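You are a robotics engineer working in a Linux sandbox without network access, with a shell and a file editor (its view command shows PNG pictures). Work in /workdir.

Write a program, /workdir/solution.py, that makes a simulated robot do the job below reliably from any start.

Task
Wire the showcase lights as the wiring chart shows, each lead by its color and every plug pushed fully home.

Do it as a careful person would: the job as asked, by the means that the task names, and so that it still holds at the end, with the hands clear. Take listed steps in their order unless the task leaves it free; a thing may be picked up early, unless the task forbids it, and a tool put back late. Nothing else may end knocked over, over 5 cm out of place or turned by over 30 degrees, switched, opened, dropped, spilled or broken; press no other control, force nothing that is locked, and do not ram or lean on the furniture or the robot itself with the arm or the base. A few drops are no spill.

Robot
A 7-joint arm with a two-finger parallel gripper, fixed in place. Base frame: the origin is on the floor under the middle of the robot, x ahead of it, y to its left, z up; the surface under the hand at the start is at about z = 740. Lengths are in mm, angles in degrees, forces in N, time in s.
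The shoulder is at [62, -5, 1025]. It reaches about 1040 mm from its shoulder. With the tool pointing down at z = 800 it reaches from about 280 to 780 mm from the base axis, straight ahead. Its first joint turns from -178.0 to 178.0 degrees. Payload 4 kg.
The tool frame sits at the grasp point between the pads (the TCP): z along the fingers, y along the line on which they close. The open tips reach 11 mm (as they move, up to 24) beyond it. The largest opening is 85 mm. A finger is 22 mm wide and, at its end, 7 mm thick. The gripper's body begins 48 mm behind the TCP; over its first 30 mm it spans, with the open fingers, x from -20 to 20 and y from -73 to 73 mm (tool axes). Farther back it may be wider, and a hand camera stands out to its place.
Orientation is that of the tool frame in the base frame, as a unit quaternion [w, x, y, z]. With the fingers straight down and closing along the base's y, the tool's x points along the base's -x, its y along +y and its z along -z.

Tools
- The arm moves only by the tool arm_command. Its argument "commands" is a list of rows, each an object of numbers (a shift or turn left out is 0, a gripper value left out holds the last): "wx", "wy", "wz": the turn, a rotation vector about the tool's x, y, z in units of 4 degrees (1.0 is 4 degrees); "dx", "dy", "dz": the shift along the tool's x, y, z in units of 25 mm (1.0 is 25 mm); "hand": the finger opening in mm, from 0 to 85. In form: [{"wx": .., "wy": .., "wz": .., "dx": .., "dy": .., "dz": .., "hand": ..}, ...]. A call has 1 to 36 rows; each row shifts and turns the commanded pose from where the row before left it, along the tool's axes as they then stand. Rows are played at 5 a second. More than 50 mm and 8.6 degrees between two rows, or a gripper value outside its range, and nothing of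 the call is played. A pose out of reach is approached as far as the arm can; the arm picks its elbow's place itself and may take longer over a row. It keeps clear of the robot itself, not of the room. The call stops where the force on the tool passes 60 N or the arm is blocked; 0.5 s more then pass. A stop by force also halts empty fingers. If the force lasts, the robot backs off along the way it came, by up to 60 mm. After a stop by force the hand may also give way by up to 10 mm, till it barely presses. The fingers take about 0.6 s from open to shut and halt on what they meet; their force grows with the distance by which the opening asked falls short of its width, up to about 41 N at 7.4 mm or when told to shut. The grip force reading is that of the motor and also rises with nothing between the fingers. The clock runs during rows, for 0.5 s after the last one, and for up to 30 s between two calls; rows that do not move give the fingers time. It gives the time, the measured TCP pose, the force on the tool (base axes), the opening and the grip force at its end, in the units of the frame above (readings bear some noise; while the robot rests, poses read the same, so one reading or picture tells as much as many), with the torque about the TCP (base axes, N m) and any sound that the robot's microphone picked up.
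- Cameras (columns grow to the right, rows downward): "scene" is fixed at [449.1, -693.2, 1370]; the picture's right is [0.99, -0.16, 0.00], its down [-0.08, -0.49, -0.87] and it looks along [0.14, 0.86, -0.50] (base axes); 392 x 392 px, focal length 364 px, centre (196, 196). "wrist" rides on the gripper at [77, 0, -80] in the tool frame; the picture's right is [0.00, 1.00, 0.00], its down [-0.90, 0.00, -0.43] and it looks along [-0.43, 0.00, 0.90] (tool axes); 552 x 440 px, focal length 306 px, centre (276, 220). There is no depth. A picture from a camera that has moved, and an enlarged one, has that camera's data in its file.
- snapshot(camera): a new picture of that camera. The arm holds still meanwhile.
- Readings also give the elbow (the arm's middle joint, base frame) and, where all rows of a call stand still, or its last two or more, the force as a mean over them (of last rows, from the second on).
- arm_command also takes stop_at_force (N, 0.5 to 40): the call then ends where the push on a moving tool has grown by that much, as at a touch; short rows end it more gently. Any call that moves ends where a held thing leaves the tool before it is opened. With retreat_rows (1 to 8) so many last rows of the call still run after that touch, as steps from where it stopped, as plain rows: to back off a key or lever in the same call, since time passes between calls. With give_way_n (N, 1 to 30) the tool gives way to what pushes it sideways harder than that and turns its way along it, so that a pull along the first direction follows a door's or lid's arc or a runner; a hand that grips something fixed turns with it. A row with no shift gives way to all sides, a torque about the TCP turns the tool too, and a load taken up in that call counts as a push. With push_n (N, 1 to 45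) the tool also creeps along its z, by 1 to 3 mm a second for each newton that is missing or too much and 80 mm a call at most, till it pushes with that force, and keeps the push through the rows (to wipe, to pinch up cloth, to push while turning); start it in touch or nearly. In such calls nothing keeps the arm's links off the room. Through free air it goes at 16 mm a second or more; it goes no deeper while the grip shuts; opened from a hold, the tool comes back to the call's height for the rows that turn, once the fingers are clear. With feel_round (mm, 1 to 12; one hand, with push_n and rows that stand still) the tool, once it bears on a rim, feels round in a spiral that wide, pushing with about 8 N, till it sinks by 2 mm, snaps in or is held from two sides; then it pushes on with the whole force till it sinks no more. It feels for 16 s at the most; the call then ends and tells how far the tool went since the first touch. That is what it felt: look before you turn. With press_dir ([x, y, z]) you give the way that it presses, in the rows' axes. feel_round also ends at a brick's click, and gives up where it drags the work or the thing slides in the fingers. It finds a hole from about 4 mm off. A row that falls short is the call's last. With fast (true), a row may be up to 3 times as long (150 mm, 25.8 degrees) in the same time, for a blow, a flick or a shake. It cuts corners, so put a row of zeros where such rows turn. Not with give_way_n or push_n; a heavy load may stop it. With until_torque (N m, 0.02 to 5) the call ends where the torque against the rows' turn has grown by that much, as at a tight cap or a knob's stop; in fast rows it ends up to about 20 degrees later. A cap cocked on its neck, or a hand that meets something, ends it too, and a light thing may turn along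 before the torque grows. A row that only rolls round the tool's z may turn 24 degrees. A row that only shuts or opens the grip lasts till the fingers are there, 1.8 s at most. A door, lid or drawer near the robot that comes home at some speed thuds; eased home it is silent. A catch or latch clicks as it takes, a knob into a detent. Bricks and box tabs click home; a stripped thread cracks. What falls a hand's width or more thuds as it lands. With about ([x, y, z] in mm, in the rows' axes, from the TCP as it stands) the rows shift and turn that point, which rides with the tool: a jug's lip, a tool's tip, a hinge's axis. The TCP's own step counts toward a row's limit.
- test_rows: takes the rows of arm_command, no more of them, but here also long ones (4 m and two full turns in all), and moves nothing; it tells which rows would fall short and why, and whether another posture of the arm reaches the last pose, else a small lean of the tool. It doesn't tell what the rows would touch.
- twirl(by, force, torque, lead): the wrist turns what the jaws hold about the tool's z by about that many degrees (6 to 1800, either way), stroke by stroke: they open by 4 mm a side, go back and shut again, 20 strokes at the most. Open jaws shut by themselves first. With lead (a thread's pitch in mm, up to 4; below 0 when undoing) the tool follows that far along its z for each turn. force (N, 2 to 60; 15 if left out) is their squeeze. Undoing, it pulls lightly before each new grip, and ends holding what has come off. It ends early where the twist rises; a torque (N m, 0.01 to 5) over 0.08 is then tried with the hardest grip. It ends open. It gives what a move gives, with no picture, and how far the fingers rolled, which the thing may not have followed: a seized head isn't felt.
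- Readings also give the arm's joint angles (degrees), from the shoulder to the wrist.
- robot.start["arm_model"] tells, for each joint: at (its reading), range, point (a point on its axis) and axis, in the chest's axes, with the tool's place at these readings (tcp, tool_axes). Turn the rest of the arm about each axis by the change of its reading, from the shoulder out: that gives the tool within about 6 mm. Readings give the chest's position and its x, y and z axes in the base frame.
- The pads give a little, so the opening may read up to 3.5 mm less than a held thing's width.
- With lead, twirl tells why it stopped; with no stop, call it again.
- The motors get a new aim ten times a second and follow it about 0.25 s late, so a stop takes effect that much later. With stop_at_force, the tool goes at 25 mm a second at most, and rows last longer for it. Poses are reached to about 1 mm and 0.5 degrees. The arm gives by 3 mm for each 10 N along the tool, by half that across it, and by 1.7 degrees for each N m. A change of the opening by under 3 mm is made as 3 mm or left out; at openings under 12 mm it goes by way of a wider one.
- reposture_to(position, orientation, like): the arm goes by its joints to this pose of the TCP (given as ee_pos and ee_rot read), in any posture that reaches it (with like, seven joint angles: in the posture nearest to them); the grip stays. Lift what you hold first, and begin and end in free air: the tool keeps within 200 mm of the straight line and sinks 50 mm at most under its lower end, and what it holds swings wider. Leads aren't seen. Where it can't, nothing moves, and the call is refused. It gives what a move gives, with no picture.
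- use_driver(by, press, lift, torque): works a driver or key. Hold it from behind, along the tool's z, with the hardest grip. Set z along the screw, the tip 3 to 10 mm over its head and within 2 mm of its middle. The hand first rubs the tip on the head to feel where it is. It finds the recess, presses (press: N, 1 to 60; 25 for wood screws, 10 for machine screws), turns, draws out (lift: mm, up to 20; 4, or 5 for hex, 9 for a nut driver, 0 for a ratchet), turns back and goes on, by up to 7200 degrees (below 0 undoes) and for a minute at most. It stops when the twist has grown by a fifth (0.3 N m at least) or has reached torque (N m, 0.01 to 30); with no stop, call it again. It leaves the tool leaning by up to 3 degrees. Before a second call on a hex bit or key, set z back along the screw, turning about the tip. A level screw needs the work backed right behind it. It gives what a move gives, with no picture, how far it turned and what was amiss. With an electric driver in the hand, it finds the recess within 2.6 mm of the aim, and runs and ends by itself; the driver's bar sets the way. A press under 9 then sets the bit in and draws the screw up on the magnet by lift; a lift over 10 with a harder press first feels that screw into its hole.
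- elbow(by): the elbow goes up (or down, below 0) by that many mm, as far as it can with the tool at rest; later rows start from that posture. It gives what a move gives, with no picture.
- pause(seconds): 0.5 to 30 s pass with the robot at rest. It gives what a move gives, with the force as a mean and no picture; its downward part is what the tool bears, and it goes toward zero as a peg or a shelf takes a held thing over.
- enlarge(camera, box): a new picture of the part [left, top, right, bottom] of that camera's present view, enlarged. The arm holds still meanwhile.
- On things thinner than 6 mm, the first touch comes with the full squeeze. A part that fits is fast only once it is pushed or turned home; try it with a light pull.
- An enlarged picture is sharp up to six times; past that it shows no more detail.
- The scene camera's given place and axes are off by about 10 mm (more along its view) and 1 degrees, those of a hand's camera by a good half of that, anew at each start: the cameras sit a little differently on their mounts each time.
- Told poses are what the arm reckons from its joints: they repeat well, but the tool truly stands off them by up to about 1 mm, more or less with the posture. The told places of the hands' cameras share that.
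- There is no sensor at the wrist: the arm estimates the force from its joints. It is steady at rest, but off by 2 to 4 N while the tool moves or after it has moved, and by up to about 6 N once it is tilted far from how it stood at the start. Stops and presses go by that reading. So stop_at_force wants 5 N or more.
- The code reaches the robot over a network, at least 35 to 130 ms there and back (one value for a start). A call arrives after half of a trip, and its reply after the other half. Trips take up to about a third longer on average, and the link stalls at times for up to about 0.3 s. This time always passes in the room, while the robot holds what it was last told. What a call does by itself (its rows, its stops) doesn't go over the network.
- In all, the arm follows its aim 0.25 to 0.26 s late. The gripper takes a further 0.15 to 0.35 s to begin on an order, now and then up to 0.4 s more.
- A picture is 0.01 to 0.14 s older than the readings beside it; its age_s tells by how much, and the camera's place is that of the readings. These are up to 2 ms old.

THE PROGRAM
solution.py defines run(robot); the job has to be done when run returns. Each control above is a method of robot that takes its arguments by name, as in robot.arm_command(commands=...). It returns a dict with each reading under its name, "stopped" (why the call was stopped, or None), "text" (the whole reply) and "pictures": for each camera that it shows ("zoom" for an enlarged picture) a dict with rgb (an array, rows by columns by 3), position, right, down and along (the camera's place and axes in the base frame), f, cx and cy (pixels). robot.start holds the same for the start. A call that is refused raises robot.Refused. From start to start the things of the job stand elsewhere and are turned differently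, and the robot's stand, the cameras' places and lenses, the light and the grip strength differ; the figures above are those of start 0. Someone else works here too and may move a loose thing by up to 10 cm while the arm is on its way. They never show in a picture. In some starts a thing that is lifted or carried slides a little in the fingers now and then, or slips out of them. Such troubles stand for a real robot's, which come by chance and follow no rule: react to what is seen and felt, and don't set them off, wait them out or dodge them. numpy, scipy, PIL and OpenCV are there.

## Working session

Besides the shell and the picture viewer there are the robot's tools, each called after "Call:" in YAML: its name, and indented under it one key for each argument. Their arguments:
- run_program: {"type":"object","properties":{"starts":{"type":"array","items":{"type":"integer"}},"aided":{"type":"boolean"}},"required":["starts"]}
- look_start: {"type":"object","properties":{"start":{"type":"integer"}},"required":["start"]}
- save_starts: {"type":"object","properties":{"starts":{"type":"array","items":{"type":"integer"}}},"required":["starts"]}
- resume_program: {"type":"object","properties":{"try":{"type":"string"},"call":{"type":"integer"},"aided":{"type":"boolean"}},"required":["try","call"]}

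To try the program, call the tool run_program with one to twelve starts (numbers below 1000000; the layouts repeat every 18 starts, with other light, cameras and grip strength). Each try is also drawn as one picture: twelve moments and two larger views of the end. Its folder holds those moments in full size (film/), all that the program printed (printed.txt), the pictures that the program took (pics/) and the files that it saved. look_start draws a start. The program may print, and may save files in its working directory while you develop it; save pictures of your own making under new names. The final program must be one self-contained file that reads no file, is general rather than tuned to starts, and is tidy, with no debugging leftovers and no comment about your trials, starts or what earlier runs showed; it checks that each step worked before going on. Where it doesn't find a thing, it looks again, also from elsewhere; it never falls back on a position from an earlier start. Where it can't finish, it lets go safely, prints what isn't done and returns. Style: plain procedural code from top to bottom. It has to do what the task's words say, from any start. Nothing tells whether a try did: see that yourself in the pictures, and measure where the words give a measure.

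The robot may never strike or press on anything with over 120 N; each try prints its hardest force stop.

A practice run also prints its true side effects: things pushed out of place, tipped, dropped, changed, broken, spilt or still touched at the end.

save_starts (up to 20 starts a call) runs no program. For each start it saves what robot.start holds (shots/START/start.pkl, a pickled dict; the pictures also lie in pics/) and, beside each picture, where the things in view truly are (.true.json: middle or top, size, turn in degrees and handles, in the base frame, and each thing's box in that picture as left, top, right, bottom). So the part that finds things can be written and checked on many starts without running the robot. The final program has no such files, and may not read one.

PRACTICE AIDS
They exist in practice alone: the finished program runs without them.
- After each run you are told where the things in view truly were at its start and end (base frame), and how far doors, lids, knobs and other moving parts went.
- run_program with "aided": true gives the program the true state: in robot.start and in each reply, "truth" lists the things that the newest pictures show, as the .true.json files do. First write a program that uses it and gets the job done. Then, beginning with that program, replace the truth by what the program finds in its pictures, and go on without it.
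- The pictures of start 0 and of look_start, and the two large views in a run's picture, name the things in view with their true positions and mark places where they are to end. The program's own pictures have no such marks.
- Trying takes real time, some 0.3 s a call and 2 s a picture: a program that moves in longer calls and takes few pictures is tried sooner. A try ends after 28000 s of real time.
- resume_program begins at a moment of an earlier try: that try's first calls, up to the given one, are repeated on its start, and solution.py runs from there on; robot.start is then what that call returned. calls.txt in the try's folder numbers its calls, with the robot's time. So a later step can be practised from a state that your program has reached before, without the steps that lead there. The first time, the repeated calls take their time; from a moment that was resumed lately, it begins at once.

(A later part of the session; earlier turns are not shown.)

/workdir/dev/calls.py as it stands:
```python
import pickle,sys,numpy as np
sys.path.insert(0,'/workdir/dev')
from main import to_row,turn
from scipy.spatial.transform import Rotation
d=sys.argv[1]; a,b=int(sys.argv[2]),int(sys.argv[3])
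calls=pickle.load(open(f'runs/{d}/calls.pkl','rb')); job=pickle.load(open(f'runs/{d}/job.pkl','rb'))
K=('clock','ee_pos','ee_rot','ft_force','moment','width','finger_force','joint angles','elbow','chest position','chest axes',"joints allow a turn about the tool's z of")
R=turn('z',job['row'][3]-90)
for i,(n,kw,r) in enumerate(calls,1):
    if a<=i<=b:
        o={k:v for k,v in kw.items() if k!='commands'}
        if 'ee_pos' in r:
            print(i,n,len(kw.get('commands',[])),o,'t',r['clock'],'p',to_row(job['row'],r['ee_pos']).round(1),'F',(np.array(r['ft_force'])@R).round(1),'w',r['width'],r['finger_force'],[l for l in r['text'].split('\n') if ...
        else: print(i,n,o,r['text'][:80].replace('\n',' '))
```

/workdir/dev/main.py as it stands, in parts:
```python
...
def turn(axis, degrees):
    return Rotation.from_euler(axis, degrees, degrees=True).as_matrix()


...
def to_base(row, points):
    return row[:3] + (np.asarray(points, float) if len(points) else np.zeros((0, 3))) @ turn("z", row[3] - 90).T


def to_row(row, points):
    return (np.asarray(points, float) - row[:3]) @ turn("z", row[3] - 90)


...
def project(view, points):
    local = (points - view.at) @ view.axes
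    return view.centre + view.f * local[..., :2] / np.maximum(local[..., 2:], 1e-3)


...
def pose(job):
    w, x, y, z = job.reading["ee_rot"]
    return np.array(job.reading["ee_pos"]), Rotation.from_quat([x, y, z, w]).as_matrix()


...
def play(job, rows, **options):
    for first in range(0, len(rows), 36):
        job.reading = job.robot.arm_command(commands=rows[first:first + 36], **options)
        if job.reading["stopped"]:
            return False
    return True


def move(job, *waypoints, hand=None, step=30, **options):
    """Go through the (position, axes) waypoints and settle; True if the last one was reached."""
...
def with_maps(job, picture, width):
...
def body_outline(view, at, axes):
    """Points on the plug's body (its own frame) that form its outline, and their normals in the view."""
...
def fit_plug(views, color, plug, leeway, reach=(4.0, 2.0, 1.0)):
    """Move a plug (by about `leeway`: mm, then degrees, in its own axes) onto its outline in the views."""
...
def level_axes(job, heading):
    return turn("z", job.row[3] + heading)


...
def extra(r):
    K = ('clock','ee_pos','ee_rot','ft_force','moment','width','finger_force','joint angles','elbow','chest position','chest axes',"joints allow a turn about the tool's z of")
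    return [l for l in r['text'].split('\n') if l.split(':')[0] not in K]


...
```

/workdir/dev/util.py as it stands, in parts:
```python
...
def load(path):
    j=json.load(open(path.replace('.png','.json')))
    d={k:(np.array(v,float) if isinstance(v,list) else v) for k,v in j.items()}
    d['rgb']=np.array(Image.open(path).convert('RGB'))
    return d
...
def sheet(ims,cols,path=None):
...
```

```bash
cd /workdir; for d in runs/009*; do echo $d; grep -v -E '^\[[0-9]+\] (before|posture|straight|coarse)' $d/log.txt | cut -c1-230; done
```

```text
runs/009_start0
[5] home [38.1, 22.0, 31.5, 82.4, 168.3, -78.7, 37.9] 22.1
[21] fit [460.72 376.35 771.95  44.96] [ 3.    6.83 14.42  0.43 -0.15 -0.07] [3, 4, 3, 4, 4, 4, 3, 4, 3, 2] [34.   34.    0.04  0.09] [64.0, 20.0, 39.6, 110.3, 158.0, -46.1, 31.4]
[21] dev [0.2 0.1 0.2] dist 871.0
[23] == red [([140.0, -94.0], 0, 1.0), ([204.0, -98.0], 0, 0.99)] 44.8
[25] hover red [140.2 -94.6 -25.8] -3 lean (np.float64(0.0), np.float64(0.0)) score 1.0 0.89 covered False crowded False ('err', [1.2, 0.4, 0.1], 0, 'tilt', 90, 'z', 746.0)
[28] grip [-1.1, -0.8, 1.9] 12.8 40.2 [45.2, 46.6, 30.4, 100.6, 146.4, -41.7, 44.8] None
[29] held [-1.7 -0.  19.9] -0.01 29 0.67 False ('true centre', [-0.7, 0.1, 19.2], 'tilt', 90, 'dyaw', 0)
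[31] carried 0.23 29 0.67 free [ 0.5 -0.6 -1.9] 12.8 ('true centre', [-0.9, 0.1, 19.3], 'tilt', 90, 'dyaw', 0)
[33] pushed {} [  0.6 -14.2  19.1] [  1.9 -22.8   5.5] 68.9 ['mean force: [-11.68, -14.19, 4.14]', 'heard: snap']
[37] == red [([193.0, -94.0], -60, 0.99)] 75.9
[39] hover red [193.2 -94.4 -25.8] -57 lean (np.float64(0.0), np.float64(0.0)) score 1.0 0.89 covered False crowded False ('err', [0.2, -0.0, 0.1], 0, 'tilt', 90, 'z', 746.0)
[42] grip [-0.4, 0.7, 1.7] 13.2 40.1 [45.9, 52.2, 43.0, 95.7, 136.3, -50.6, 3.9] None
[43] held [-2.   0.  19.9] 0.76 28 0.64 False ('true centre', [-1.0, -0.3, 19.2], 'tilt', 90, 'dyaw', -1)
[45] carried 0.26 27 0.63 free [0.3 0.  0.2] 13.2 ('true centre', [-1.0, 0.8, 19.0], 'tilt', 90, 'dyaw', -1)
[47] pushed {} [110.6 -14.4  19.2] [ -3.8 -24.    6.2] 98.6 ['mean force: [-14.52, -11.12, 3.54]', 'heard: snap']
[51] == black [([73.0, -68.0], 10, 0.96)] 105.2
[53] hover black [ 73.9 -68.8 -25.8] 6 lean (np.float64(0.0), np.float64(0.0)) score 0.97 0.8 covered False crowded False ('err', [0.3, -0.4, 0.1], 0, 'tilt', 90, 'z', 746.0)
[56] grip [0.1, -1.1, 2.4] 13.2 40.9 [51.3, 46.9, 27.6, 98.5, 149.4, -42.2, 42.7] None
[57] held [-3.  -0.  19.4] 1.11 23 0.57 False ('true centre', [-3.6, 0.5, 18.7], 'tilt', 91, 'dyaw', -1)
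[59] carried -0.33 19 0.48 free [-0.2  0.   1.5] 12.8 ('true centre', [-3.6, 0.3, 18.7], 'tilt', 91, 'dyaw', 0)
[61] pushed {} [160.5 -14.7  18.1] [ -1.3 -24.    3.5] 127.7 ['mean force: [-12.22, -11.5, 1.7]', 'heard: snap']
[65] == blue [([241.0, -54.0], -10, 0.97), ([305.0, -66.0], -10, 0.96)] 134.4
[67] hover blue [304.2 -67.8 -25.8] -12 lean (np.float64(0.0), np.float64(0.0)) score 0.99 0.82 covered False crowded False ('err', [1.0, 0.6, 0.1], 0, 'tilt', 90, 'z', 746.0)
[70] grip [-0.7, 0.8, 1.3] 13.2 40.9 [28.3, 56.2, 33.2, 78.0, 146.2, -55.5, 44.8] None
[71] held [-1.2 -0.  19.7] 0.23 27 0.6 False ('true centre', [-0.6, 0.5, 19.1], 'tilt', 90, 'dyaw', 0)
[73] carried -0.0 23 0.51 free [ 0.7 -0.9 -0.8] 12.8 ('true centre', [-0.3, -0.1, 19.5], 'tilt', 89, 'dyaw', 0)
[75] pushed {} [314.8 -13.7  19.2] [ -4.3 -24.3   4.9] 153.5 ['mean force: [-15.13, -10.89, 3.68]', 'heard: snap']
[79] == blue [([243.0, -51.0], 0, 0.99)] 159.9
[81] hover blue [243.  -52.3 -25.8] 3 lean (np.float64(0.0), np.float64(0.0)) score 1.0 0.85 covered False crowded False ('err', [0.3, 0.0, 0.1], 0, 'tilt', 90, 'z', 746.0)
[84] grip [-2.1, -1.2, 1.6] 13.2 41.2 [33.9, 53.9, 30.5, 82.3, 148.8, -52.2, 53.3] None
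[85] held [-1.9  0.  19.5] 0.21 25 0.58 False ('true centre', [-1.1, 0.0, 18.6], 'tilt', 90, 'dyaw', 0)
[87] carried 0.14 27 0.66 free [ 0.3 -0.4 -0.9] 12.8 ('true centre', [-0.5, 0.3, 19.0], 'tilt', 90, 'dyaw', 0)
[89] pushed {} [210.7 -14.   18.5] [ -2.7 -24.4   4.3] 180.0 ['mean force: [-14.5, -11.37, 2.83]', 'heard: snap']
[93] == yellow [([420.0, -140.0], -20, 0.95), ([479.0, -168.0], -30, 0.93)] 187.4
[95] hover yellow [ 420.9 -140.7  -25.8] -25 lean (np.float64(0.0), np.float64(0.0)) score 0.93 0.81 covered True crowded False ('err', [0.3, -0.1, 0.1], 0, 'tilt', 90, 'z', 746.0)
[97] drag 121 [ 403. -177.  -29.] -26 [ 379. -226.  -29.] 0.0
[99] at cord [-0.3  0.4 -0.2] [-0.3, 1.0, 1.1] None
[100] cord grip 2.5 40.0
[101] dragged 2.5 [0.1, 0.4, 0.4] None
[105] == yellow [([393.0, -182.0], -10, 0.96), ([478.0, -169.0], -20, 0.97)] 209.5
[107] hover yellow [ 394.2 -181.2  -25.8] -14 lean (np.float64(0.0), np.float64(0.0)) score 0.96 0.81 covered True crowded False ('err', [-0.0, 0.4, 0.1], -1, 'tilt', 90, 'z', 746.0)
[109] drag 136 [ 385. -220.  -29.] -13 [ 377. -255.  -29.] 0.0
[111] at cord [0.3 0.6 0.5] [-0.9, -0.7, 2.0] None
[112] cord grip 2.5 40.9
[113] dragged 2.5 [0.9, -0.7, 0.3] None
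[117] == yellow [([379.0, -207.0], 10, 0.96), ([477.0, -171.0], -10, 0.97)] 230.5
[119] drag 213 [ 383. -239.  -29.] 7 [ 457. -250.  -29.] 75.0
[121] at cord [0.1 0.4 0.4] [0.3, 1.0, 1.6] None
[122] cord grip 6.8 39.0
[123] dragged 6.8 [-0.5, -0.1, 0.9] None
[131] == yellow [([427.0, -241.0], 70, 0.94), ([481.0, -171.0], 50, 0.96)] 258.2
[133] hover yellow [ 426.4 -240.2  -25.8] 67 lean (np.float64(0.0), np.float64(0.0)) score 0.98 0.82 covered True crowded False ('err', [0.6, -0.4, 0.1], -1, 'tilt', 90, 'z', 746.0)
[135] drag 247 [ 464. -257.  -29.] 65 [ 558. -249.  -29.] 30.0
[137] at cord [0.4 1.  1.4] [-0.1, -1.3, 2.0] None
[138] cord grip 2.5 41.3
[139] dragged 2.5 [-2.4, 1.1, -0.7] None
[147] == yellow [([486.0, -172.0], 90, 0.96), ([518.0, -254.0], 100, 0.96)] 293.7
[149] drag 211 [ 581. -244.  -29.] 96 [ 635. -252.  -29.] -15.0
[151] at cord [ 0.1 -0.   0.2] [-0.4, -0.3, 2.2] None
[152] cord grip 2.8 40.7
[153] dragged 2.8 [-1.2, 0.1, 0.6] None
[161] == yellow [([499.0, -174.0], 90, 0.96), ([568.0, -264.0], 110, 0.94)] 324.4
[163] drag 227 [ 603. -247.  -29.] 116 [ 678. -252.  -29.] -30.0
[165] at cord [-0.1  0.2 -0.2] [0.1, -0.3, 1.2] None
[166] cord grip 2.5 41.6
[167] dragged 2.5 [0.9, -1.1, 0.5] None
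[185] == yellow [([498.0, -174.0], 90, 0.97), ([523.0, -177.0], -100, 0.56)] 370.1
[187] not seen at hover
[203] == yellow [([498.0, -174.0], 90, 0.97), ([523.0, -177.0], -100, 0.55)] 403.8
[205] not seen at hover
[207] == green [([427.0, -69.0], 20, 0.98), ([490.0, -53.0], 20, 0.95)] 413.9
[209] hover green [428.8 -71.4 -25.8] 15 lean (np.float64(0.0), np.float64(0.0)) score 0.97 0.85 covered False crowded False ('err', [0.2, 0.0, 0.1], 0, 'tilt', 90, 'z', 746.0)
[212] grip [-1.9, -0.7, -0.1] 12.8 40.6 [22.6, 71.6, 59.5, 56.5, 122.7, -76.6, 85.0] None
[213] held [-1.4 -0.  19.5] 0.19 26 0.6 False ('true centre', [-0.7, 0.1, 18.6], 'tilt', 90, 'dyaw', 0)
[215] carried 0.0 23 0.53 free [ 0.4 -0.5 -0.8] 12.8 ('true centre', [-0.2, -0.3, 19.3], 'tilt', 90, 'dyaw', 0)
[217] pushed {} [445.5 -13.6  18.5] [ -9.3 -23.2   5. ] 433.4 ['mean force: [-18.39, -7.49, 3.76]', 'heard: snap']
[221] == green [([493.0, -54.0], 30, 0.99)] 439.8
[223] hover green [492.6 -53.7 -25.8] 28 lean (np.float64(24.0), np.float64(0.0)) score 1.0 0.84 covered False crowded False ('err', [1.4, 0.8, 0.1], 0, 'tilt', 90, 'z', 746.0)
[226] grip [-0.3, 0.1, 0.8] 13.2 41.1 [1.3, 73.8, 45.3, 43.3, 111.4, -81.1, 107.2] None
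[227] held [-0.5  0.  24.8] -0.56 41 0.76 False ('true centre', [0.5, 0.4, 23.6], 'tilt', 90, 'dyaw', 0)
[229] carried 0.02 40 0.74 free [ 0.5 -0.3  0.3] 12.8 ('true centre', [0.4, -0.2, 24.0], 'tilt', 90, 'dyaw', -9)
[231] pushed {} [652.8 -22.4  20.7] [-12.  -24.2   4.8] 464.9 ['mean force: [-19.41, -6.6, 3.05]', 'heard: snap']
[235] seated power supply OUT [ 1.04  0.18  0.   -1.17 -0.    0.03] 52 0.43 ('err', [-0.1, 0.4, 1.1], 0, 'tilt', 89, 'z', 771.0)
[237] seated dimmer IN [ 0.46  0.1   0.   -0.31  0.   -0.07] 65 0.54 ('err', [-0.2, 0.8, 1.0], 0, 'tilt', 89, 'z', 771.0)
[239] seated dimmer SENSOR [ 3.65 -0.35  0.   -0.41 -0.   -0.18] 80 0.67 ('err', [-0.8, 0.2, 1.0], 0, 'tilt', 90, 'z', 771.0)
[241] seated dimmer OUT [ 0.47  0.15 -0.    0.27  0.   -0.14] 98 0.82 ('err', [-0.2, -0.3, 1.0], 0, 'tilt', 89, 'z', 771.0)
[243] seated splitter IN [ 1.1  -0.1   0.    0.27  0.   -0.18] 106 0.88 ('err', [-0.2, 0.4, -0.0], 0, 'tilt', 88, 'z', 772.0)
[245] seated splitter C [ 0.94  0.05 -0.    2.45  0.    0.5 ] 106 0.88 ('err', [-0.4, -0.1, 1.0], 0, 'tilt', 89, 'z', 771.0)
[247] seated puck light IN [ 1.06 -0.05 -0.   -5.6   0.    1.9 ] 91 0.76 ('err', [0.1, 0.4, 0.7], 0, 'tilt', 89, 'z', 771.0)
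[249] DONE 7 491.1
[249] real time 345
runs/009_start7
[5] home [37.3, 25.2, 35.1, 78.6, 165.5, -80.6, 42.4] 33.4
[21] fit [497.46 411.9  771.98  44.98] [ 2.42 -7.58 -5.5  -0.25  0.48 -0.68] [3, 3, 4, 3, 4, 4, 3, 4, 3, 2] [33.   33.    0.04  0.08] [61.0, 21.8, 40.3, 108.0, 156.1, -47.7, 36.4]
[21] dev [0.1 0.1 0.1] dist 906.0
[23] == red [([155.0, -118.0], 0, 1.0), ([219.0, -119.0], 0, 1.0)] 54.4
[25] hover red [ 154.2 -119.7  -25.8] 0 lean (np.float64(0.0), np.float64(0.0)) score 1.0 0.87 covered False crowded False ('err', [1.1, 0.4, 0.2], 0, 'tilt', 90, 'z', 746.0)
[28] grip [0.5, -2.7, -2.7] 12.8 34.7 [44.3, 49.5, 31.5, 93.9, 147.0, -46.1, 46.6] None
[29] held [-1.9  0.  20.1] 0.08 30 0.68 False ('true centre', [-0.5, -0.2, 19.3], 'tilt', 90, 'dyaw', 0)
[31] carried 0.3 28 0.64 free [ 0.6 -0.4 -0.9] 12.8 ('true centre', [-0.3, -0.4, 19.4], 'tilt', 90, 'dyaw', 0)
[33] pushed {} [ -0.5 -15.2  19.4] [  0.9 -23.5   5.7] 78.4 ['mean force: [-12.19, -13.94, 4.04]', 'heard: snap']
[37] == red [([204.0, -114.0], -70, 0.98)] 85.0
[39] hover red [ 204.5 -114.6  -25.8] -66 lean (np.float64(0.0), np.float64(0.0)) score 0.99 0.88 covered False crowded False ('err', [1.5, 0.8, 0.2], 0, 'tilt', 90, 'z', 746.0)
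[42] grip [1.6, -2.0, -0.1] 12.8 35.0 [46.0, 56.0, 46.1, 88.7, 133.9, -55.8, -6.4] None
[43] held [-1.5  0.  19.8] -0.14 31 0.69 False ('true centre', [0.1, -0.4, 20.1], 'tilt', 90, 'dyaw', 0)
[45] carried 0.3 30 0.68 free [ 0.7 -0.5 -0.6] 13.2 ('true centre', [-0.5, 0.2, 19.1], 'tilt', 90, 'dyaw', 0)
[47] pushed {} [109.9 -15.2  18.9] [ -0.8 -23.7   6.1] 107.9 ['mean force: [-13.33, -13.03, 4.62]', 'heard: snap']
[51] == black [([78.0, -76.0], 0, 0.98)] 114.2
[53] hover black [ 78.7 -77.5 -25.8] -4 lean (np.float64(0.0), np.float64(0.0)) score 0.99 0.78 covered False crowded False ('err', [1.0, 0.1, 0.2], 0, 'tilt', 90, 'z', 746.0)
[56] grip [-0.2, -1.8, -1.8] 13.2 35.0 [53.1, 51.6, 32.2, 89.0, 146.5, -49.4, 32.5] None
[57] held [-2.   0.  19.9] 0.32 26 0.59 False ('true centre', [-2.5, -0.3, 19.1], 'tilt', 90, 'dyaw', 0)
[59] carried -0.15 23 0.52 free [ 1.9 -2.2 -1.4] 12.8 ('true centre', [-3.0, -0.4, 19.9], 'tilt', 90, 'dyaw', 0)
[61] pushed {} [159.6 -15.   19. ] [ -4.3 -23.8   5.4] 135.2 ['mean force: [-13.9, -10.23, 3.44]', 'heard: snap']
[65] == blue [([288.0, -125.0], -10, 0.94), ([352.0, -133.0], -10, 0.97)] 141.5
[67] hover blue [ 287.2 -127.1  -25.8] -6 lean (np.float64(0.0), np.float64(0.0)) score 0.98 0.81 covered False crowded True ('err', [1.6, -0.3, 0.2], 0, 'tilt', 90, 'z', 746.0)
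[71] stereo [ 0.5 -0.2  0.1 -2.4  9.8 -0.4] 0.76 ('err', [2.0, -0.5, 0.6], -1, 'tilt', 90, 'z', 746.0)
[74] grip [2.0, -1.2, -1.3] 13.2 34.9 [30.2, 54.5, 33.5, 81.7, 146.2, -53.7, 50.6] None
[75] held [-2. -0. 23.] 0.69 35 0.69 False ('true centre', [1.1, 0.4, 22.2], 'tilt', 90, 'dyaw', 0)
[77] carried 0.15 32 0.67 free [ 0.9 -0.7 -0.5] 12.8 ('true centre', [0.5, -0.1, 22.1], 'tilt', 100, 'dyaw', 0)
[79] pushed {} [210.  -22.9  17.7] [ -2.3 -24.    1.2] 166.3 ['mean force: [-14.43, -12.8, 0.88]']
[87] == blue [([287.0, -128.0], -10, 0.97), ([349.0, -129.0], -20, 0.96)] 184.0
[89] hover blue [ 287.6 -127.4  -25.8] -10 lean (np.float64(0.0), np.float64(0.0)) score 0.99 0.78 covered False crowded True ('err', [1.3, -0.6, 0.2], 0, 'tilt', 90, 'z', 746.0)
[93] stereo [ 0.2 -0.1  0.4 -1.  10.2 -0.2] 0.72 ('err', [1.4, -0.6, 0.8], 0, 'tilt', 90, 'z', 746.0)
[96] grip [1.3, -1.0, 0.0] 13.2 35.3 [30.8, 54.9, 34.8, 81.5, 145.1, -54.5, 47.5] None
[97] held [-0.9 -0.  22. ] -0.07 35 0.7 False ('true centre', [0.8, 0.3, 21.8], 'tilt', 90, 'dyaw', 0)
[99] carried 0.11 36 0.72 free [ 1.3 -1.2 -2. ] 12.8 ('true centre', [1.2, 0.4, 21.9], 'tilt', 100, 'dyaw', 0)
[101] pushed {} [209.7 -22.4  17.8] [ -3.5 -24.    1.5] 209.4 ['mean force: [-15.22, -12.1, 0.82]']
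[109] == blue [([287.0, -126.0], -10, 0.96), ([350.0, -126.0], -20, 0.96)] 227.3
[111] drag 86 [ 269. -197.  -29.] -14 [ 188. -247.  -29.] -45.0
[113] at cord [-0.   0.3  0.5] [2.1, -2.2, -2.4] None
[114] cord grip 3.1 34.6
[115] dragged 3.1 [1.8, -1.6, -1.3] None
[119] == blue [([247.0, -187.0], -40, 0.96), ([317.0, -176.0], -30, 0.96)] 247.2
[121] hover blue [ 316.9 -177.5  -25.8] -32 lean (np.float64(0.0), np.float64(0.0)) score 0.97 0.78 covered False crowded True ('err', [1.6, -0.2, 0.2], 0, 'tilt', 90, 'z', 746.0)
[125] stereo [ 0.4  0.1  0.1  0.6  9.8 -0.1] 0.7 ('err', [1.9, -0.1, 0.7], 0, 'tilt', 90, 'z', 746.0)
[128] grip [1.5, -2.9, -1.0] 13.2 35.0 [28.6, 54.0, 39.6, 87.5, 139.6, -53.5, 37.0] None
[129] held [-2.5 -0.  22.3] 0.74 30 0.62 False ('true centre', [0.3, 0.3, 21.4], 'tilt', 90, 'dyaw', 0)
[131] carried 0.18 29 0.63 free [ 0.9 -0.8 -1.7] 12.8 ('true centre', [-0.1, 0.1, 21.7], 'tilt', 100, 'dyaw', 0)
[133] pushed {} [316.  -26.9  20.4] [ -4.5 -23.5   6.3] 272.8 ['mean force: [-16.57, -11.7, 5.45]']
[141] == blue [([223.0, -121.0], -10, 0.98), ([317.0, -177.0], -30, 0.95)] 291.0
[143] hover blue [ 316.9 -177.6  -25.8] -33 lean (np.float64(0.0), np.float64(0.0)) score 0.97 0.77 covered False crowded True ('err', [0.6, 0.0, 0.2], 0, 'tilt', 90, 'z', 746.0)
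[147] stereo [ 0.6 -0.1  0.4 -0.5  9.9 -0.3] 0.69 ('err', [1.0, -0.1, 0.8], 0, 'tilt', 90, 'z', 746.0)
[150] grip [0.9, -1.7, -0.6] 12.8 34.8 [28.4, 54.1, 39.3, 87.0, 140.3, -53.7, 35.7] None
[151] held [-2.4 -0.  21.9] 1.01 28 0.61 False ('true centre', [0.0, 0.5, 21.2], 'tilt', 90, 'dyaw', 0)
[153] carried 0.22 27 0.6 free [ 0.9 -0.6 -1. ] 12.8 ('true centre', [0.5, 0.3, 21.2], 'tilt', 100, 'dyaw', 0)
[155] pushed {} [313.9 -23.6  16.9] [ -6.7 -23.8   1.3] 316.2 ['mean force: [-17.21, -9.81, 1.37]']
[163] == blue [([217.0, -112.0], -10, 0.98), ([317.0, -176.0], -30, 0.93)] 334.7
[165] drag 84 [ 289. -216.  -29.] -34 [ 222. -249.  -29.] -30.0
[167] at cord [ 0.6 -0.1 -0.2] [1.2, -2.2, -1.2] None
[168] cord grip 2.3 34.7
[169] dragged 2.3 [2.1, -1.3, -2.2] None
[173] == blue [([215.0, -122.0], -40, 0.97), ([265.0, -228.0], -70, 0.96)] 354.2
[175] hover blue [ 216.1 -122.7  -25.8] -44 lean (np.float64(0.0), np.float64(0.0)) score 0.97 0.79 covered False crowded False ('err', [1.2, 0.2, 0.2], 0, 'tilt', 90, 'z', 746.0)
[178] grip [1.1, -1.4, -1.9] 12.8 35.3 [42.7, 54.5, 42.1, 89.1, 137.5, -53.5, 15.0] None
[179] held [-1.3  0.  19.4] -0.15 27 0.6 False ('true centre', [0.3, -0.1, 18.8], 'tilt', 90, 'dyaw', 0)
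[181] carried -0.03 25 0.56 free [ 0.9 -0.9 -0.7] 12.8 ('true centre', [0.6, 0.2, 18.4], 'tilt', 90, 'dyaw', 0)
[183] pushed {} [209.8 -14.2  18.3] [ -2.5 -24.8   5. ] 374.3 ['mean force: [-13.65, -12.11, 2.99]', 'heard: snap']
[187] == blue [([286.0, -225.0], -100, 0.98)] 380.4
[189] hover blue [ 286.6 -225.7  -25.8] -101 lean (np.float64(0.0), np.float64(0.0)) score 0.99 0.81 covered False crowded False ('err', [0.8, 1.0, 0.2], 0, 'tilt', 90, 'z', 746.0)
[192] grip [-0.4, -0.9, -1.5] 13.2 35.4 [37.8, 54.6, 53.0, 100.5, 126.5, -53.5, -17.9] None
[193] held [-2.3  0.  19.8] 0.69 22 0.5 False ('true centre', [-0.3, 0.5, 19.2], 'tilt', 89, 'dyaw', 0)
[195] carried 0.09 22 0.5 free [ 0.3 -0.2  0.6] 13.2 ('true centre', [-0.7, -0.1, 19.3], 'tilt', 88, 'dyaw', 0)
[197] pushed {} [313.8 -15.2  18.7] [ -6.4 -25.9   3.6] 405.9 ['mean force: [-15.89, -10.35, 1.75]', 'heard: snap']
[201] == yellow [([373.0, -44.0], -30, 0.96), ([426.0, -82.0], -40, 0.94)] 412.2
[203] hover yellow [373.5 -45.8 -25.8] -36 lean (np.float64(0.0), np.float64(0.0)) score 0.91 0.8 covered True crowded False ('err', [0.9, 0.1, 0.2], 0, 'tilt', 90, 'z', 746.0)
[205] drag 117 [349. -78. -29.] -38 [ 336. -172.  -29.] 30.0
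[207] at cord [-0.1  0.2 -0.1] [1.0, -2.0, 0.2] None
[208] cord grip 2.3 34.6
[209] dragged 2.3 [1.5, -0.4, -0.9] None
[213] == yellow [([338.0, -126.0], 0, 0.95), ([419.0, -93.0], 0, 0.9)] 435.4
[215] hover yellow [ 337.3 -125.8  -25.8] 4 lean (np.float64(0.0), np.float64(0.0)) score 0.97 0.79 covered True crowded False ('err', [1.3, 0.2, 0.2], 0, 'tilt', 90, 'z', 746.0)
[217] drag 107 [ 341. -166.  -29.] 5 [ 346. -221.  -29.] 0.0
[219] at cord [ 0.3  0.3 -0.3] [0.6, -1.1, -0.8] None
[220] cord grip 2.7 34.8
[221] dragged 2.7 [1.6, -0.9, 0.5] None
[225] == yellow [([331.0, -168.0], 20, 0.93), ([416.0, -111.0], 10, 0.91)] 456.3
[227] drag 122 [ 344. -199.  -29.] 26 [ 368. -249.  -29.] 0.0
[229] at cord [-0.2  0.6  0.4] [1.7, 0.2, -2.2] None
[230] cord grip 7.1 34.0
[231] dragged 7.1 [1.4, -1.9, -1.4] None
[235] == yellow [([342.0, -211.0], 40, 0.93), ([415.0, -136.0], 20, 0.94)] 474.5
[237] hover yellow [ 342.  -210.2  -25.8] 35 lean (np.float64(0.0), np.float64(0.0)) score 0.95 0.79 covered True crowded False ('err', [0.2, -0.4, 0.2], 0, 'tilt', 90, 'z', 746.0)
[239] drag 206 [ 366. -243.  -29.] 36 [ 440. -254.  -29.] 45.0
[241] at cord [ 0.  -0.4  0. ] [0.8, -0.6, -1.4] None
[242] cord grip 2.3 34.8
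[243] dragged 2.3 [0.9, -0.8, -1.2] None
[247] == yellow [([409.0, -230.0], 50, 0.93), ([439.0, -182.0], 50, 0.94)] 498.1
[249] hover yellow [ 408.  -229.7  -25.8] 52 lean (np.float64(0.0), np.float64(0.0)) score 0.97 0.78 covered True crowded False ('err', [0.6, -0.5, 0.2], 0, 'tilt', 90, 'z', 746.0)
[251] drag 233 [ 434. -250.  -29.] 57 [ 489. -253.  -29.] 30.0
[253] at cord [-0.  -0.3  0. ] [2.4, -4.0, -0.4] None
[254] cord grip 6.3 33.2
[255] dragged 6.3 [0.1, -1.6, 0.9] None
[259] == yellow [([458.0, -238.0], 60, 0.9), ([465.0, -203.0], 60, 0.9)] 522.4
[261] drag 131 [ 502. -221.  -29.] 69 [ 547. -253.  -29.] -15.0
[263] at cord [-0.1  0.4  0. ] [0.5, -3.0, -0.9] None
[264] cord grip 2.3 34.8
[265] dragged 2.3 [0.8, -0.1, -2.4] None
[273] == yellow [([463.0, -241.0], 50, 0.89), ([515.0, -226.0], 50, 0.92)] 549.1
[275] hover yellow [ 514.1 -226.1  -25.8] 53 lean (np.float64(12.0), np.float64(0.0)) score 0.94 0.78 covered True crowded False ('err', [1.1, -1.0, 0.2], -1, 'tilt', 90, 'z', 746.0)
[277] drag 256 [ 547. -250.  -29.] 54 [ 582. -254.  -29.] 30.0
[279] at cord [-0.8 -0.2 -0.2] [1.4, -0.4, 0.1] None
[280] cord grip 2.3 34.8
[281] dragged 2.3 [0.8, -2.4, -2.1] None
[289] == yellow [([482.0, -253.0], 50, 0.94), ([539.0, -237.0], 60, 0.9)] 579.1
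[291] hover yellow [ 538.3 -237.3  -25.8] 63 lean (np.float64(12.0), np.float64(-3.0)) score 0.95 0.65 covered True crowded False ('err', [-0.2, -1.1, 0.2], -2, 'tilt', 90, 'z', 746.0)
[293] drag 494 [ 568. -251.  -29.] 68 [ 662. -237.  -29.] 30.0
[295] at cord [0.8 0.2 1.9] [1.8, -1.0, 1.8] None
[296] cord grip 6.3 32.8
[297] dragged 6.3 [2.9, -1.1, -0.3] None
[301] == green [([543.0, -187.0], 40, 1.0), ([584.0, -171.0], 50, 0.99)] 605.6
[303] drag 97 [ 609. -191.  -29.] 55 [ 638. -211.  -29.] 0.0
[305] at cord [-0.3 -0.6 -0.4] [1.4, -1.2, -1.7] None
[306] cord grip 6.7 33.8
[307] dragged 6.7 [2.1, -0.6, -0.6] None
[311] == green [([543.0, -187.0], 40, 0.99), ([607.0, -184.0], 50, 0.99)] 624.8
[313] drag 118 [ 631. -206.  -29.] 52 [ 636. -240.  -29.] -45.0
[315] at cord [ 0.2 -0.1 -0.5] [0.9, -2.3, 0.2] None
[316] cord grip 6.7 34.7
[317] dragged 6.7 [1.4, -1.2, -1.4] None
[321] == green [([554.0, -191.0], 30, 0.99), ([631.0, -204.0], -160, 0.77)] 643.4
[323] drag 125 [ 640. -236.  -29.] 18 [ 610. -255.  -29.] -75.0
[325] at cord [-0.1 -0.5  0.8] [1.4, -2.7, -0.9] None
[326] cord grip 6.7 34.8
[327] dragged 6.7 [1.7, -2.1, -0.6] None
[337] == green [([565.0, -199.0], 0, 1.0), ([637.0, -226.0], -30, 0.99)] 672.4
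[339] hover green [ 637.3 -225.8  -25.8] -31 lean (np.float64(16.0), np.float64(0.0)) score 1.0 0.78 covered False crowded False ('err', [2.0, -0.0, -0.8], 0, 'tilt', 89, 'z', 747.0)
[342] grip [1.4, -2.6, 0.1] 13.2 34.3 [-1.4, 75.3, 60.7, 47.3, 107.0, -71.6, 59.9] None
[343] held [-0.8  0.  22.5] -0.71 38 0.72 False ('true centre', [0.6, 0.4, 21.4], 'tilt', 90, 'dyaw', 0)
[345] carried 0.14 38 0.72 free [ 1.2 -0.7 -0.1] 13.2 ('true centre', [0.7, 0.1, 21.6], 'tilt', 90, 'dyaw', -9)
[347] pushed {} [647.4 -19.7  16.4] [-12.1 -23.8   3.5] 696.8 ['mean force: [-19.29, -6.83, 3.06]', 'heard: snap']
[351] == green [([534.0, -164.0], 70, 0.98)] 703.5
[353] hover green [ 533.4 -165.1  -25.8] 74 lean (np.float64(0.0), np.float64(-3.0)) score 0.99 0.82 covered False crowded False ('err', [0.2, -1.0, 0.2], 0, 'tilt', 90, 'z', 746.0)
[356] grip [0.8, -1.8, -0.4] 13.2 34.5 [7.6, 74.9, 57.0, 41.5, 122.8, -79.5, 145.5] None
[357] held [-1.7  0.  20.4] 0.46 32 0.68 False ('true centre', [-0.4, -0.4, 19.9], 'tilt', 91, 'dyaw', 0)
[359] carried -0.17 27 0.57 free [ 0.8 -0.9  0.2] 13.2 ('true centre', [-0.2, 0.5, 19.9], 'tilt', 91, 'dyaw', 0)
[361] pushed {} [440.5 -14.7  18.7] [-10.8 -24.4   3.9] 727.5 ['mean force: [-19.45, -8.14, 2.59]', 'heard: snap']
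[365] seated power supply OUT [ 0.86  0.08  0.   -0.3  -0.   -0.47] 43 0.36 ('err', [1.5, -0.3, 1.1], 0, 'tilt', 89, 'z', 771.0)
[367] seated dimmer IN [ 0.2   0.18  0.   -0.4   0.    0.01] 52 0.43 ('err', [0.9, -0.8, 0.9], 0, 'tilt', 89, 'z', 771.0)
[369] seated dimmer SENSOR [ 5.79  0.26  0.    0.4  -0.   -0.2 ] 82 0.68 ('err', [0.9, -0.6, 0.9], 0, 'tilt', 89, 'z', 771.0)
[371] seated dimmer OUT [ 0.65  0.2  -0.    0.22  0.   -0.38] 100 0.83 ('err', [0.8, -0.4, 0.9], 0, 'tilt', 89, 'z', 771.0)
[373] seated splitter IN [ 1.01 -0.12  0.    1.08  0.    0.34] 87 0.72 ('err', [1.4, -0.5, 0.0], 0, 'tilt', 88, 'z', 772.0)
[375] seated splitter C [ 0.78  0.5   0.    3.18 -0.    2.11] 89 0.74 ('err', [0.7, -0.2, 1.0], 0, 'tilt', 90, 'z', 771.0)
[377] seated puck light IN [ 0.16  0.64 -0.    4.64  0.    3.06] 74 0.62 ('err', [0.5, -0.7, 1.0], 0, 'tilt', 90, 'z', 771.0)
[379] DONE 7 750.8
[379] real time 558
```

```bash
cd /workdir; cat > dev/t13.py <<'E'
import sys,pickle,glob; sys.path.insert(0,'dev')
from main import *
from util import load,sheet
np.set_printoptions(suppress=True,precision=2,linewidth=160)
for d in ('009_start0','009_start7'):
    d='runs/'+d+'/'
    job=SimpleNamespace(**pickle.load(open(d+'job.pkl','rb')))
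    fs=sorted(glob.glob(d+'pics/*wrist.png'))
    for f in fs[-8:-1:2]:
        p=load(f); v=with_maps(job,p,85)
        L=cv2.GaussianBlur(p['rgb'].astype(np.float32),(0,0),1)/job.bench_rgb
        out=[]
        for name,col in (('power supply OUT','re'),('dimmer SENSOR','bk'),('dimmer OUT','bl'),('splitter C','gr')):
            for lab,pt in ((col,[0,-14,6.5]),('woodf',[14,-2,-20])):
                px=project(v,to_base(job.row,job.sockets[name]+pt))
                if 100<px[0]<450: out.append(f'{lab}{L[int(px[1]),int(px[0])]}')
        print(f[-13:],job.bench_rgb,*out)
E
python dev/t13.py; ls runs/009_start7/pics | grep png | sed -n 20,34p | tr '\n' ' '
```

```text
274_wrist.png [107.14  97.06  82.58] re[1.1  0.44 0.48] woodf[0.43 0.35 0.23]
278_wrist.png [113.78 104.58  89.01] bk[0.41 0.44 0.51] woodf[0.36 0.28 0.19] bl[0.48 0.71 1.42] woodf[0.51 0.74 1.47]
282_wrist.png [106.02  97.3   82.76] woodf[0.34 0.26 0.16]
287_wrist.png [122.43 112.74  95.11]
408_wrist.png [116.35 112.06  98.48] re[1.15 0.47 0.51] woodf[0.44 0.35 0.24]
412_wrist.png [114.   110.35  97.43] bk[0.43 0.46 0.54] woodf[0.42 0.34 0.23] bl[0.5  0.75 1.5 ] woodf[0.44 0.67 1.36]
416_wrist.png [112.53 109.51  96.48] bl[0.45 0.67 1.3 ] woodf[0.39 0.31 0.21]
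420_wrist.png [124.56 120.94 105.84]
067_wrist.png 071_zoom.png 074_zoom.png 081_wrist.png 083_wrist.png 085_wrist.png 088_wrist.png 092_zoom.png 095_zoom.png 106_wrist.png 109_wrist.png 111_wrist.png 113_wrist.png 117_zoom.png 120_zoom.png 
```

```bash
cd /workdir; cat > dev/t14.py <<'E'
import sys,pickle,glob; sys.path.insert(0,'dev')
from main import *
from util import load,sheet
np.set_printoptions(suppress=True,precision=2,linewidth=160)
d='runs/009_start7/'
job=SimpleNamespace(**pickle.load(open(d+'job.pkl','rb')))
vs=[with_maps(job,load(d+f'pics/{n}_wrist.png'),w) for n,w in (('083',26),('085',85),('088',85))]
plug=SimpleNamespace(at=to_base(job.row,[287.2,-127.1,-25.8]),axes=level_axes(job,-6))
a=fit_plug(vs,'blue',plug,[3,3,2,3,.01,5],(2.,1.)); b=fit_plug(vs,'blue',plug,[3,3,2,3,6,5],(2.,1.))
print(a.shift,a.share,b.shift,b.share)
ims=[]
def crop(v,q,img,half=45,k=6):
    c=project(v,q.at).astype(int); im=cv2.resize(img[c[1]-half:c[1]+half,c[0]-half:c[0]+half],None,fx=k,fy=k,interpolation=cv2.INTER_CUBIC)
    im=np.ascontiguousarray(im)
    pts,_=body_outline(v,q.at,q.axes)
    for p in (project(v,q.at+pts@q.axes.T)-c+half)*k: cv2.circle(im,tuple(p.astype(int).tolist()),1,(255,255,0),-1)
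    return im
for q in (a,b):
    for v in vs: ims.append(crop(v,q,v.rgb))
sheet(ims,3,'view/a.png')
E
python dev/t14.py
```

```text
[ 0.07 -0.19 -0.23  0.22  0.    0.08] 0.7 [ 0.5  -0.26  0.07 -2.39  9.48 -0.64] 0.7555555555555555
```

View /workdir/view/a.png

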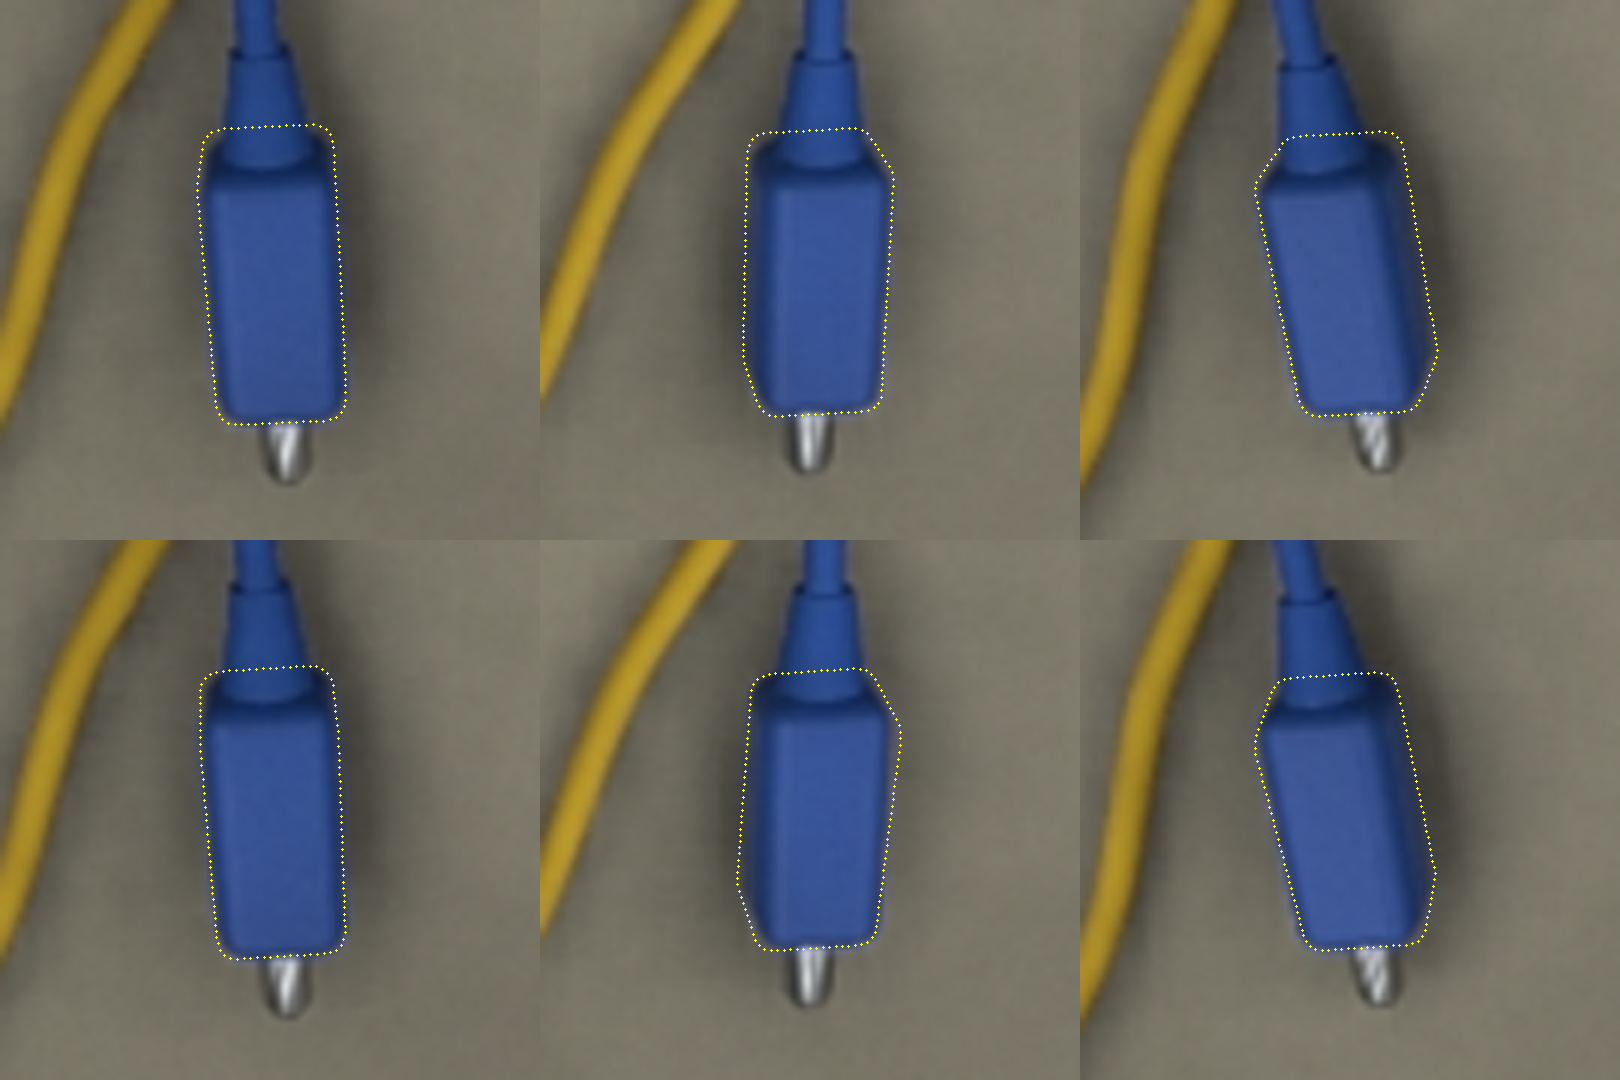

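```bash
cd /workdir; python - <<'E'
import json
for s in range(18):
    tr=json.load(open(f'shots/{s}/pics/000_scene.true.json'))['things']
    o=[(t['name'],t['centre'][2],t['tilt'],t['size']) for t in tr if 'plug' in t['name'] and (t['centre'][2]!=746 or t['tilt']!=90)]
    print(s,o)
print([t for t in tr if 'plug' in t['name']][-2:])
E
```

```text
0 []
1 []
2 []
3 []
4 [('blue plug', 747.0, 90, [13.0, 13.0, 48.0])]
5 []
6 []
7 []
8 []
9 []
10 []
11 []
12 [('blue plug', 747.0, 89, [13.0, 13.0, 48.0])]
13 []
14 []
15 [('blue plug', 747.0, 90, [13.0, 13.0, 48.0])]
16 []
17 []
[{'name': 'green plug', 'centre': [773.0, -112.0, 746.0], 'size': [13.0, 13.0, 48.0], 'yaw': -29.0, 'tilt': 90, 'foot_top_z': [740.0, 753.0], 'box': [280, 278, 288, 294]}, {'name': 'black plug', 'centre': [450.0, 214.0, 746.0], 'size': [13.0, 13.0, 52.0], 'yaw': -41.0, 'tilt': 90, 'foot_top_z': [740.0, 753.0], 'box': [140, 192, 152, 204]}]
```

```bash
cd /workdir; python dev/calls.py 009_start0 30 35 | cut -c1-260;python dev/calls.py 009_start0 230 233 | cut -c1-260; python dev/calls.py 009_start7 78 85 | cut -c1-260
```

```text
30 arm_command 16 {'stop_at_force': 12} t 64.4 p [  0.6 -34.8  19.4] F [-0.5 -1.8  1.4] w 12.8 40.8 ['mean force: [-1.36, -0.78, 1.27]']
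31 enlarge {'camera': 'wrist', 'box': [193, 236, 343, 356]} 3.67 times; it has an f, cx and cy of its own
32 arm_command 3 {} t 65.8 p [ -0.6 -27.1  20.1] F [-0.5 -0.2  0. ] w 12.8 40.4 ['mean force: [-0.88, 0.05, -0.03]']
33 arm_command 12 {'push_n': 24, 'press_dir': [-0.9999918436393165, -0.003889357853744588, -0.0010888297968575326]} t 68.9 p [  0.6 -14.2  19.1] F [  1.9 -22.8   5.5] w 12.8 40.5 ['mean force: [-11.68, -14.19, 4.14]', 'heard: snap']
34 arm_command 3 {} t 71.0 p [  0.6 -14.3  19. ] F [ 0.6 -2.  -0.3] w 25.5 0.0 ['mean force: [-1.0, -1.99, -0.25]']
35 arm_command 7 {} t 73.0 p [-0.5 -3.9 80.3] F [-1.1  1.1 -0.9] w 25.5 0.1 ['mean force: [-0.01, 1.3, -0.7]']
230 arm_command 4 {} t 461.9 p [652.2 -35.8  20.4] F [-1.1 -2.2 -0.9] w 12.8 40.9 ['mean force: [-2.27, -1.12, -0.75]']
231 arm_command 12 {'push_n': 24, 'press_dir': [-0.9163176188946534, 0.0001584576600003058, 0.4004522395921924]} t 464.9 p [652.8 -22.4  20.7] F [-12.  -24.2   4.8] w 12.8 40.8 ['mean force: [-19.41, -6.6, 3.05]', 'heard: snap']
232 arm_command 3 {} t 467.4 p [652.6 -22.5  20.7] F [ 0.2 -3.2  0.1] w 25.5 0.1 ['mean force: [-2.18, -2.37, 0.14]']
233 arm_command 7 {} t 469.4 p [643.2 -18.5  77. ] F [-0.7 -0.7 -2.4] w 25.5 0.1 ['mean force: [-1.15, 0.54, -2.46]']
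78 arm_command 4 {} t 163.3 p [210.  -31.4  22.3] F [ 2.  -0.3 -0.5] w 12.8 34.5 ['mean force: [1.2, -1.42, -0.53]']
79 arm_command 12 {'push_n': 24, 'press_dir': [-0.9858444799673891, 0.00015726470592238685, 0.16766226941575274]} t 166.3 p [210.  -22.9  17.7] F [ -2.3 -24.    1.2] w 12.8 34.7 ['mean force: [-14.43, -12.8, 0.88]']
80 arm_command 5 {} t 167.8 p [209.4 -24.3  18.3] F [  1.8  -4.5 -15.6] w 12.8 34.9 ['mean force: [-1.27, -4.07, -15.99]']
81 arm_command 5 {'stop_at_force': 10} t 170.2 p [210.5 -46.7  49.3] F [ 1.8 -0.1 -2.2] w 12.8 34.8 ['mean force: [0.99, -1.49, -2.25]']
82 arm_command 10 {'stop_at_force': 10} t 175.6 p [ 287.2 -127.9   42.4] F [ 2.  -0.4 -1.4] w 12.8 34.7 ['mean force: [1.14, -1.7, -1.29]']
83 arm_command 5 {'stop_at_force': 10} t 178.3 p [ 287.5 -128.1   -0.4] F [ 2.3 -0.8  1.2] w 12.8 34.4 ['mean force: [0.77, -2.06, 1.26]']
84 arm_command 3 {} t 179.8 p [ 287.2 -128.3   -0.7] F [ 2.3 -0.6  0.1] w 26.0 0.1 ['mean force: [1.04, -1.98, 0.63]']
85 arm_command 7 {} t 181.9 p [ 287.2 -128.3   60. ] F [ 1.9  1.1 -0.7] w 26.0 0.1 ['mean force: [1.99, -0.72, -0.47]']
```

```bash
cd /workdir; grep -n push_n runs/009_start0/calls.txt | head -2 | cut -c1-200; head -5 runs/009_start0/calls.txt | cut -c1-200; cp solution.py dev/solution_dev.py; cat > solution.py <<'E'
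import sys,pickle
sys.path.insert(0,'/workdir/dev')
from main import *
def run(robot):
    job=SimpleNamespace(**pickle.load(open('/workdir/runs/009_start0/job.pkl','rb'))); job.robot=robot; job.reading=robot.start
    def show(l): print(l,to_row(job.row,pose(job)[0]).round(1),(np.array(job.reading['ft_force'])@turn('z',job.row[3]-90)).round(1),job.reading['clock'],extra(job.reading)[1:])
    show('start')
    inward = (level_axes(job, 0)[:, 0] @ pose(job)[1]).tolist()
    play(job,[{}]*6,give_way_n=3); show('give')
    play(job,[{}]*8,push_n=24,press_dir=inward); show('push')
    play(job,[{}]*8,push_n=2,press_dir=inward); show('push2')
    play(job,[{'hand':26.},{},{}]); show('open')
    p,R=pose(job)
    move(job,(p-5*R[:,2],R)); show('up5')
    move(job,(p-40*R[:,2],R)); show('up40')
E
```

```text
1 3.6 s arm_command
2 6.7 s reposture_to
3 9.1 s arm_command
4 19.7 s reposture_to
5 22.1 s arm_command
```

Call:
resume_program:
  try: "009_start0"
  call: 33

```text
start 0: the program ran to its end; ended at 80 s after 6 calls; force stops 0; side effects: none; picture: runs/010_start0/film.png
truly, at the start (base frame, mm): red lead middle [440.0, 119.0, 744.0]; red plug middle [492.0, 209.0, 746.0], turned -48.0 degrees; red plug middle [535.0, 162.0, 746.0], turned -48.0 degrees; blue lead middle [527.0, 86.0, 744.0]; blue plug middle [593.0, 166.0, 746.0], turned -57.0 degrees; blue plug middle [627.0, 112.0, 746.0], turned -57.0 degrees; yellow lead middle [576.0, -85.0, 744.0]; yellow plug middle [658.0, -21.0, 746.0], turned -70.0 degrees; yellow plug middle [680.0, -82.0, 746.0], turned -70.0 degrees; green lead middle [691.0, -80.0, 744.0]; green plug middle [713.0, 22.0, 746.0], turned -30.0 degrees; green plug middle [769.0, -11.0, 746.0], turned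 -30.0 degrees; sensor lead middle [331.0, 250.0, 743.0]; black plug middle [465.0, 277.0, 746.0], turned -39.0 degrees
truly, at the end (base frame, mm): red lead middle [409.0, 241.0, 753.0]; red plug middle [451.0, 366.0, 771.0], turned -45.0 degrees; red plug middle [530.0, 173.0, 746.0], turned -102.0 degrees; blue lead middle [527.0, 86.0, 744.0]; blue plug middle [593.0, 166.0, 746.0], turned -57.0 degrees; blue plug middle [627.0, 112.0, 746.0], turned -57.0 degrees; yellow lead middle [576.0, -85.0, 744.0]; yellow plug middle [658.0, -21.0, 746.0], turned -70.0 degrees; yellow plug middle [680.0, -82.0, 746.0], turned -70.0 degrees; green lead middle [691.0, -80.0, 744.0]; green plug middle [713.0, 22.0, 746.0], turned -30.0 degrees; green plug middle [769.0, -11.0, 746.0], turned -30.0 degrees; sensor lead middle [331.0, 250.0, 743.0]; black plug middle [465.0, 277.0, 746.0], turned -39.0 degrees; wiring chart middle [804.0, 325.0, 873.0], turned -55.0 degrees
start [  0.7 -14.   19. ] [  1.9 -22.8   5.5] 68.9 ['heard: snap']
give [  0.7 -14.   19. ] [  1.9 -22.8   5.6] 70.8 []
push [  0.7 -14.   19. ] [  1.6 -25.7   6.6] 73.0 []
push2 [  0.7 -14.5  18.6] [ 2.1 -3.3 -2.4] 75.2 []
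open [ -0.2 -13.8  19.6] [ 0.1 -0.8  0.3] 76.8 []
up5 [ -0.7 -14.3  25.2] [-0.1 -1.2 -1.1] 78.1 []
up40 [ -0.1 -12.9  59.3] [-0.   0.6 -1. ] 79.6 []
```

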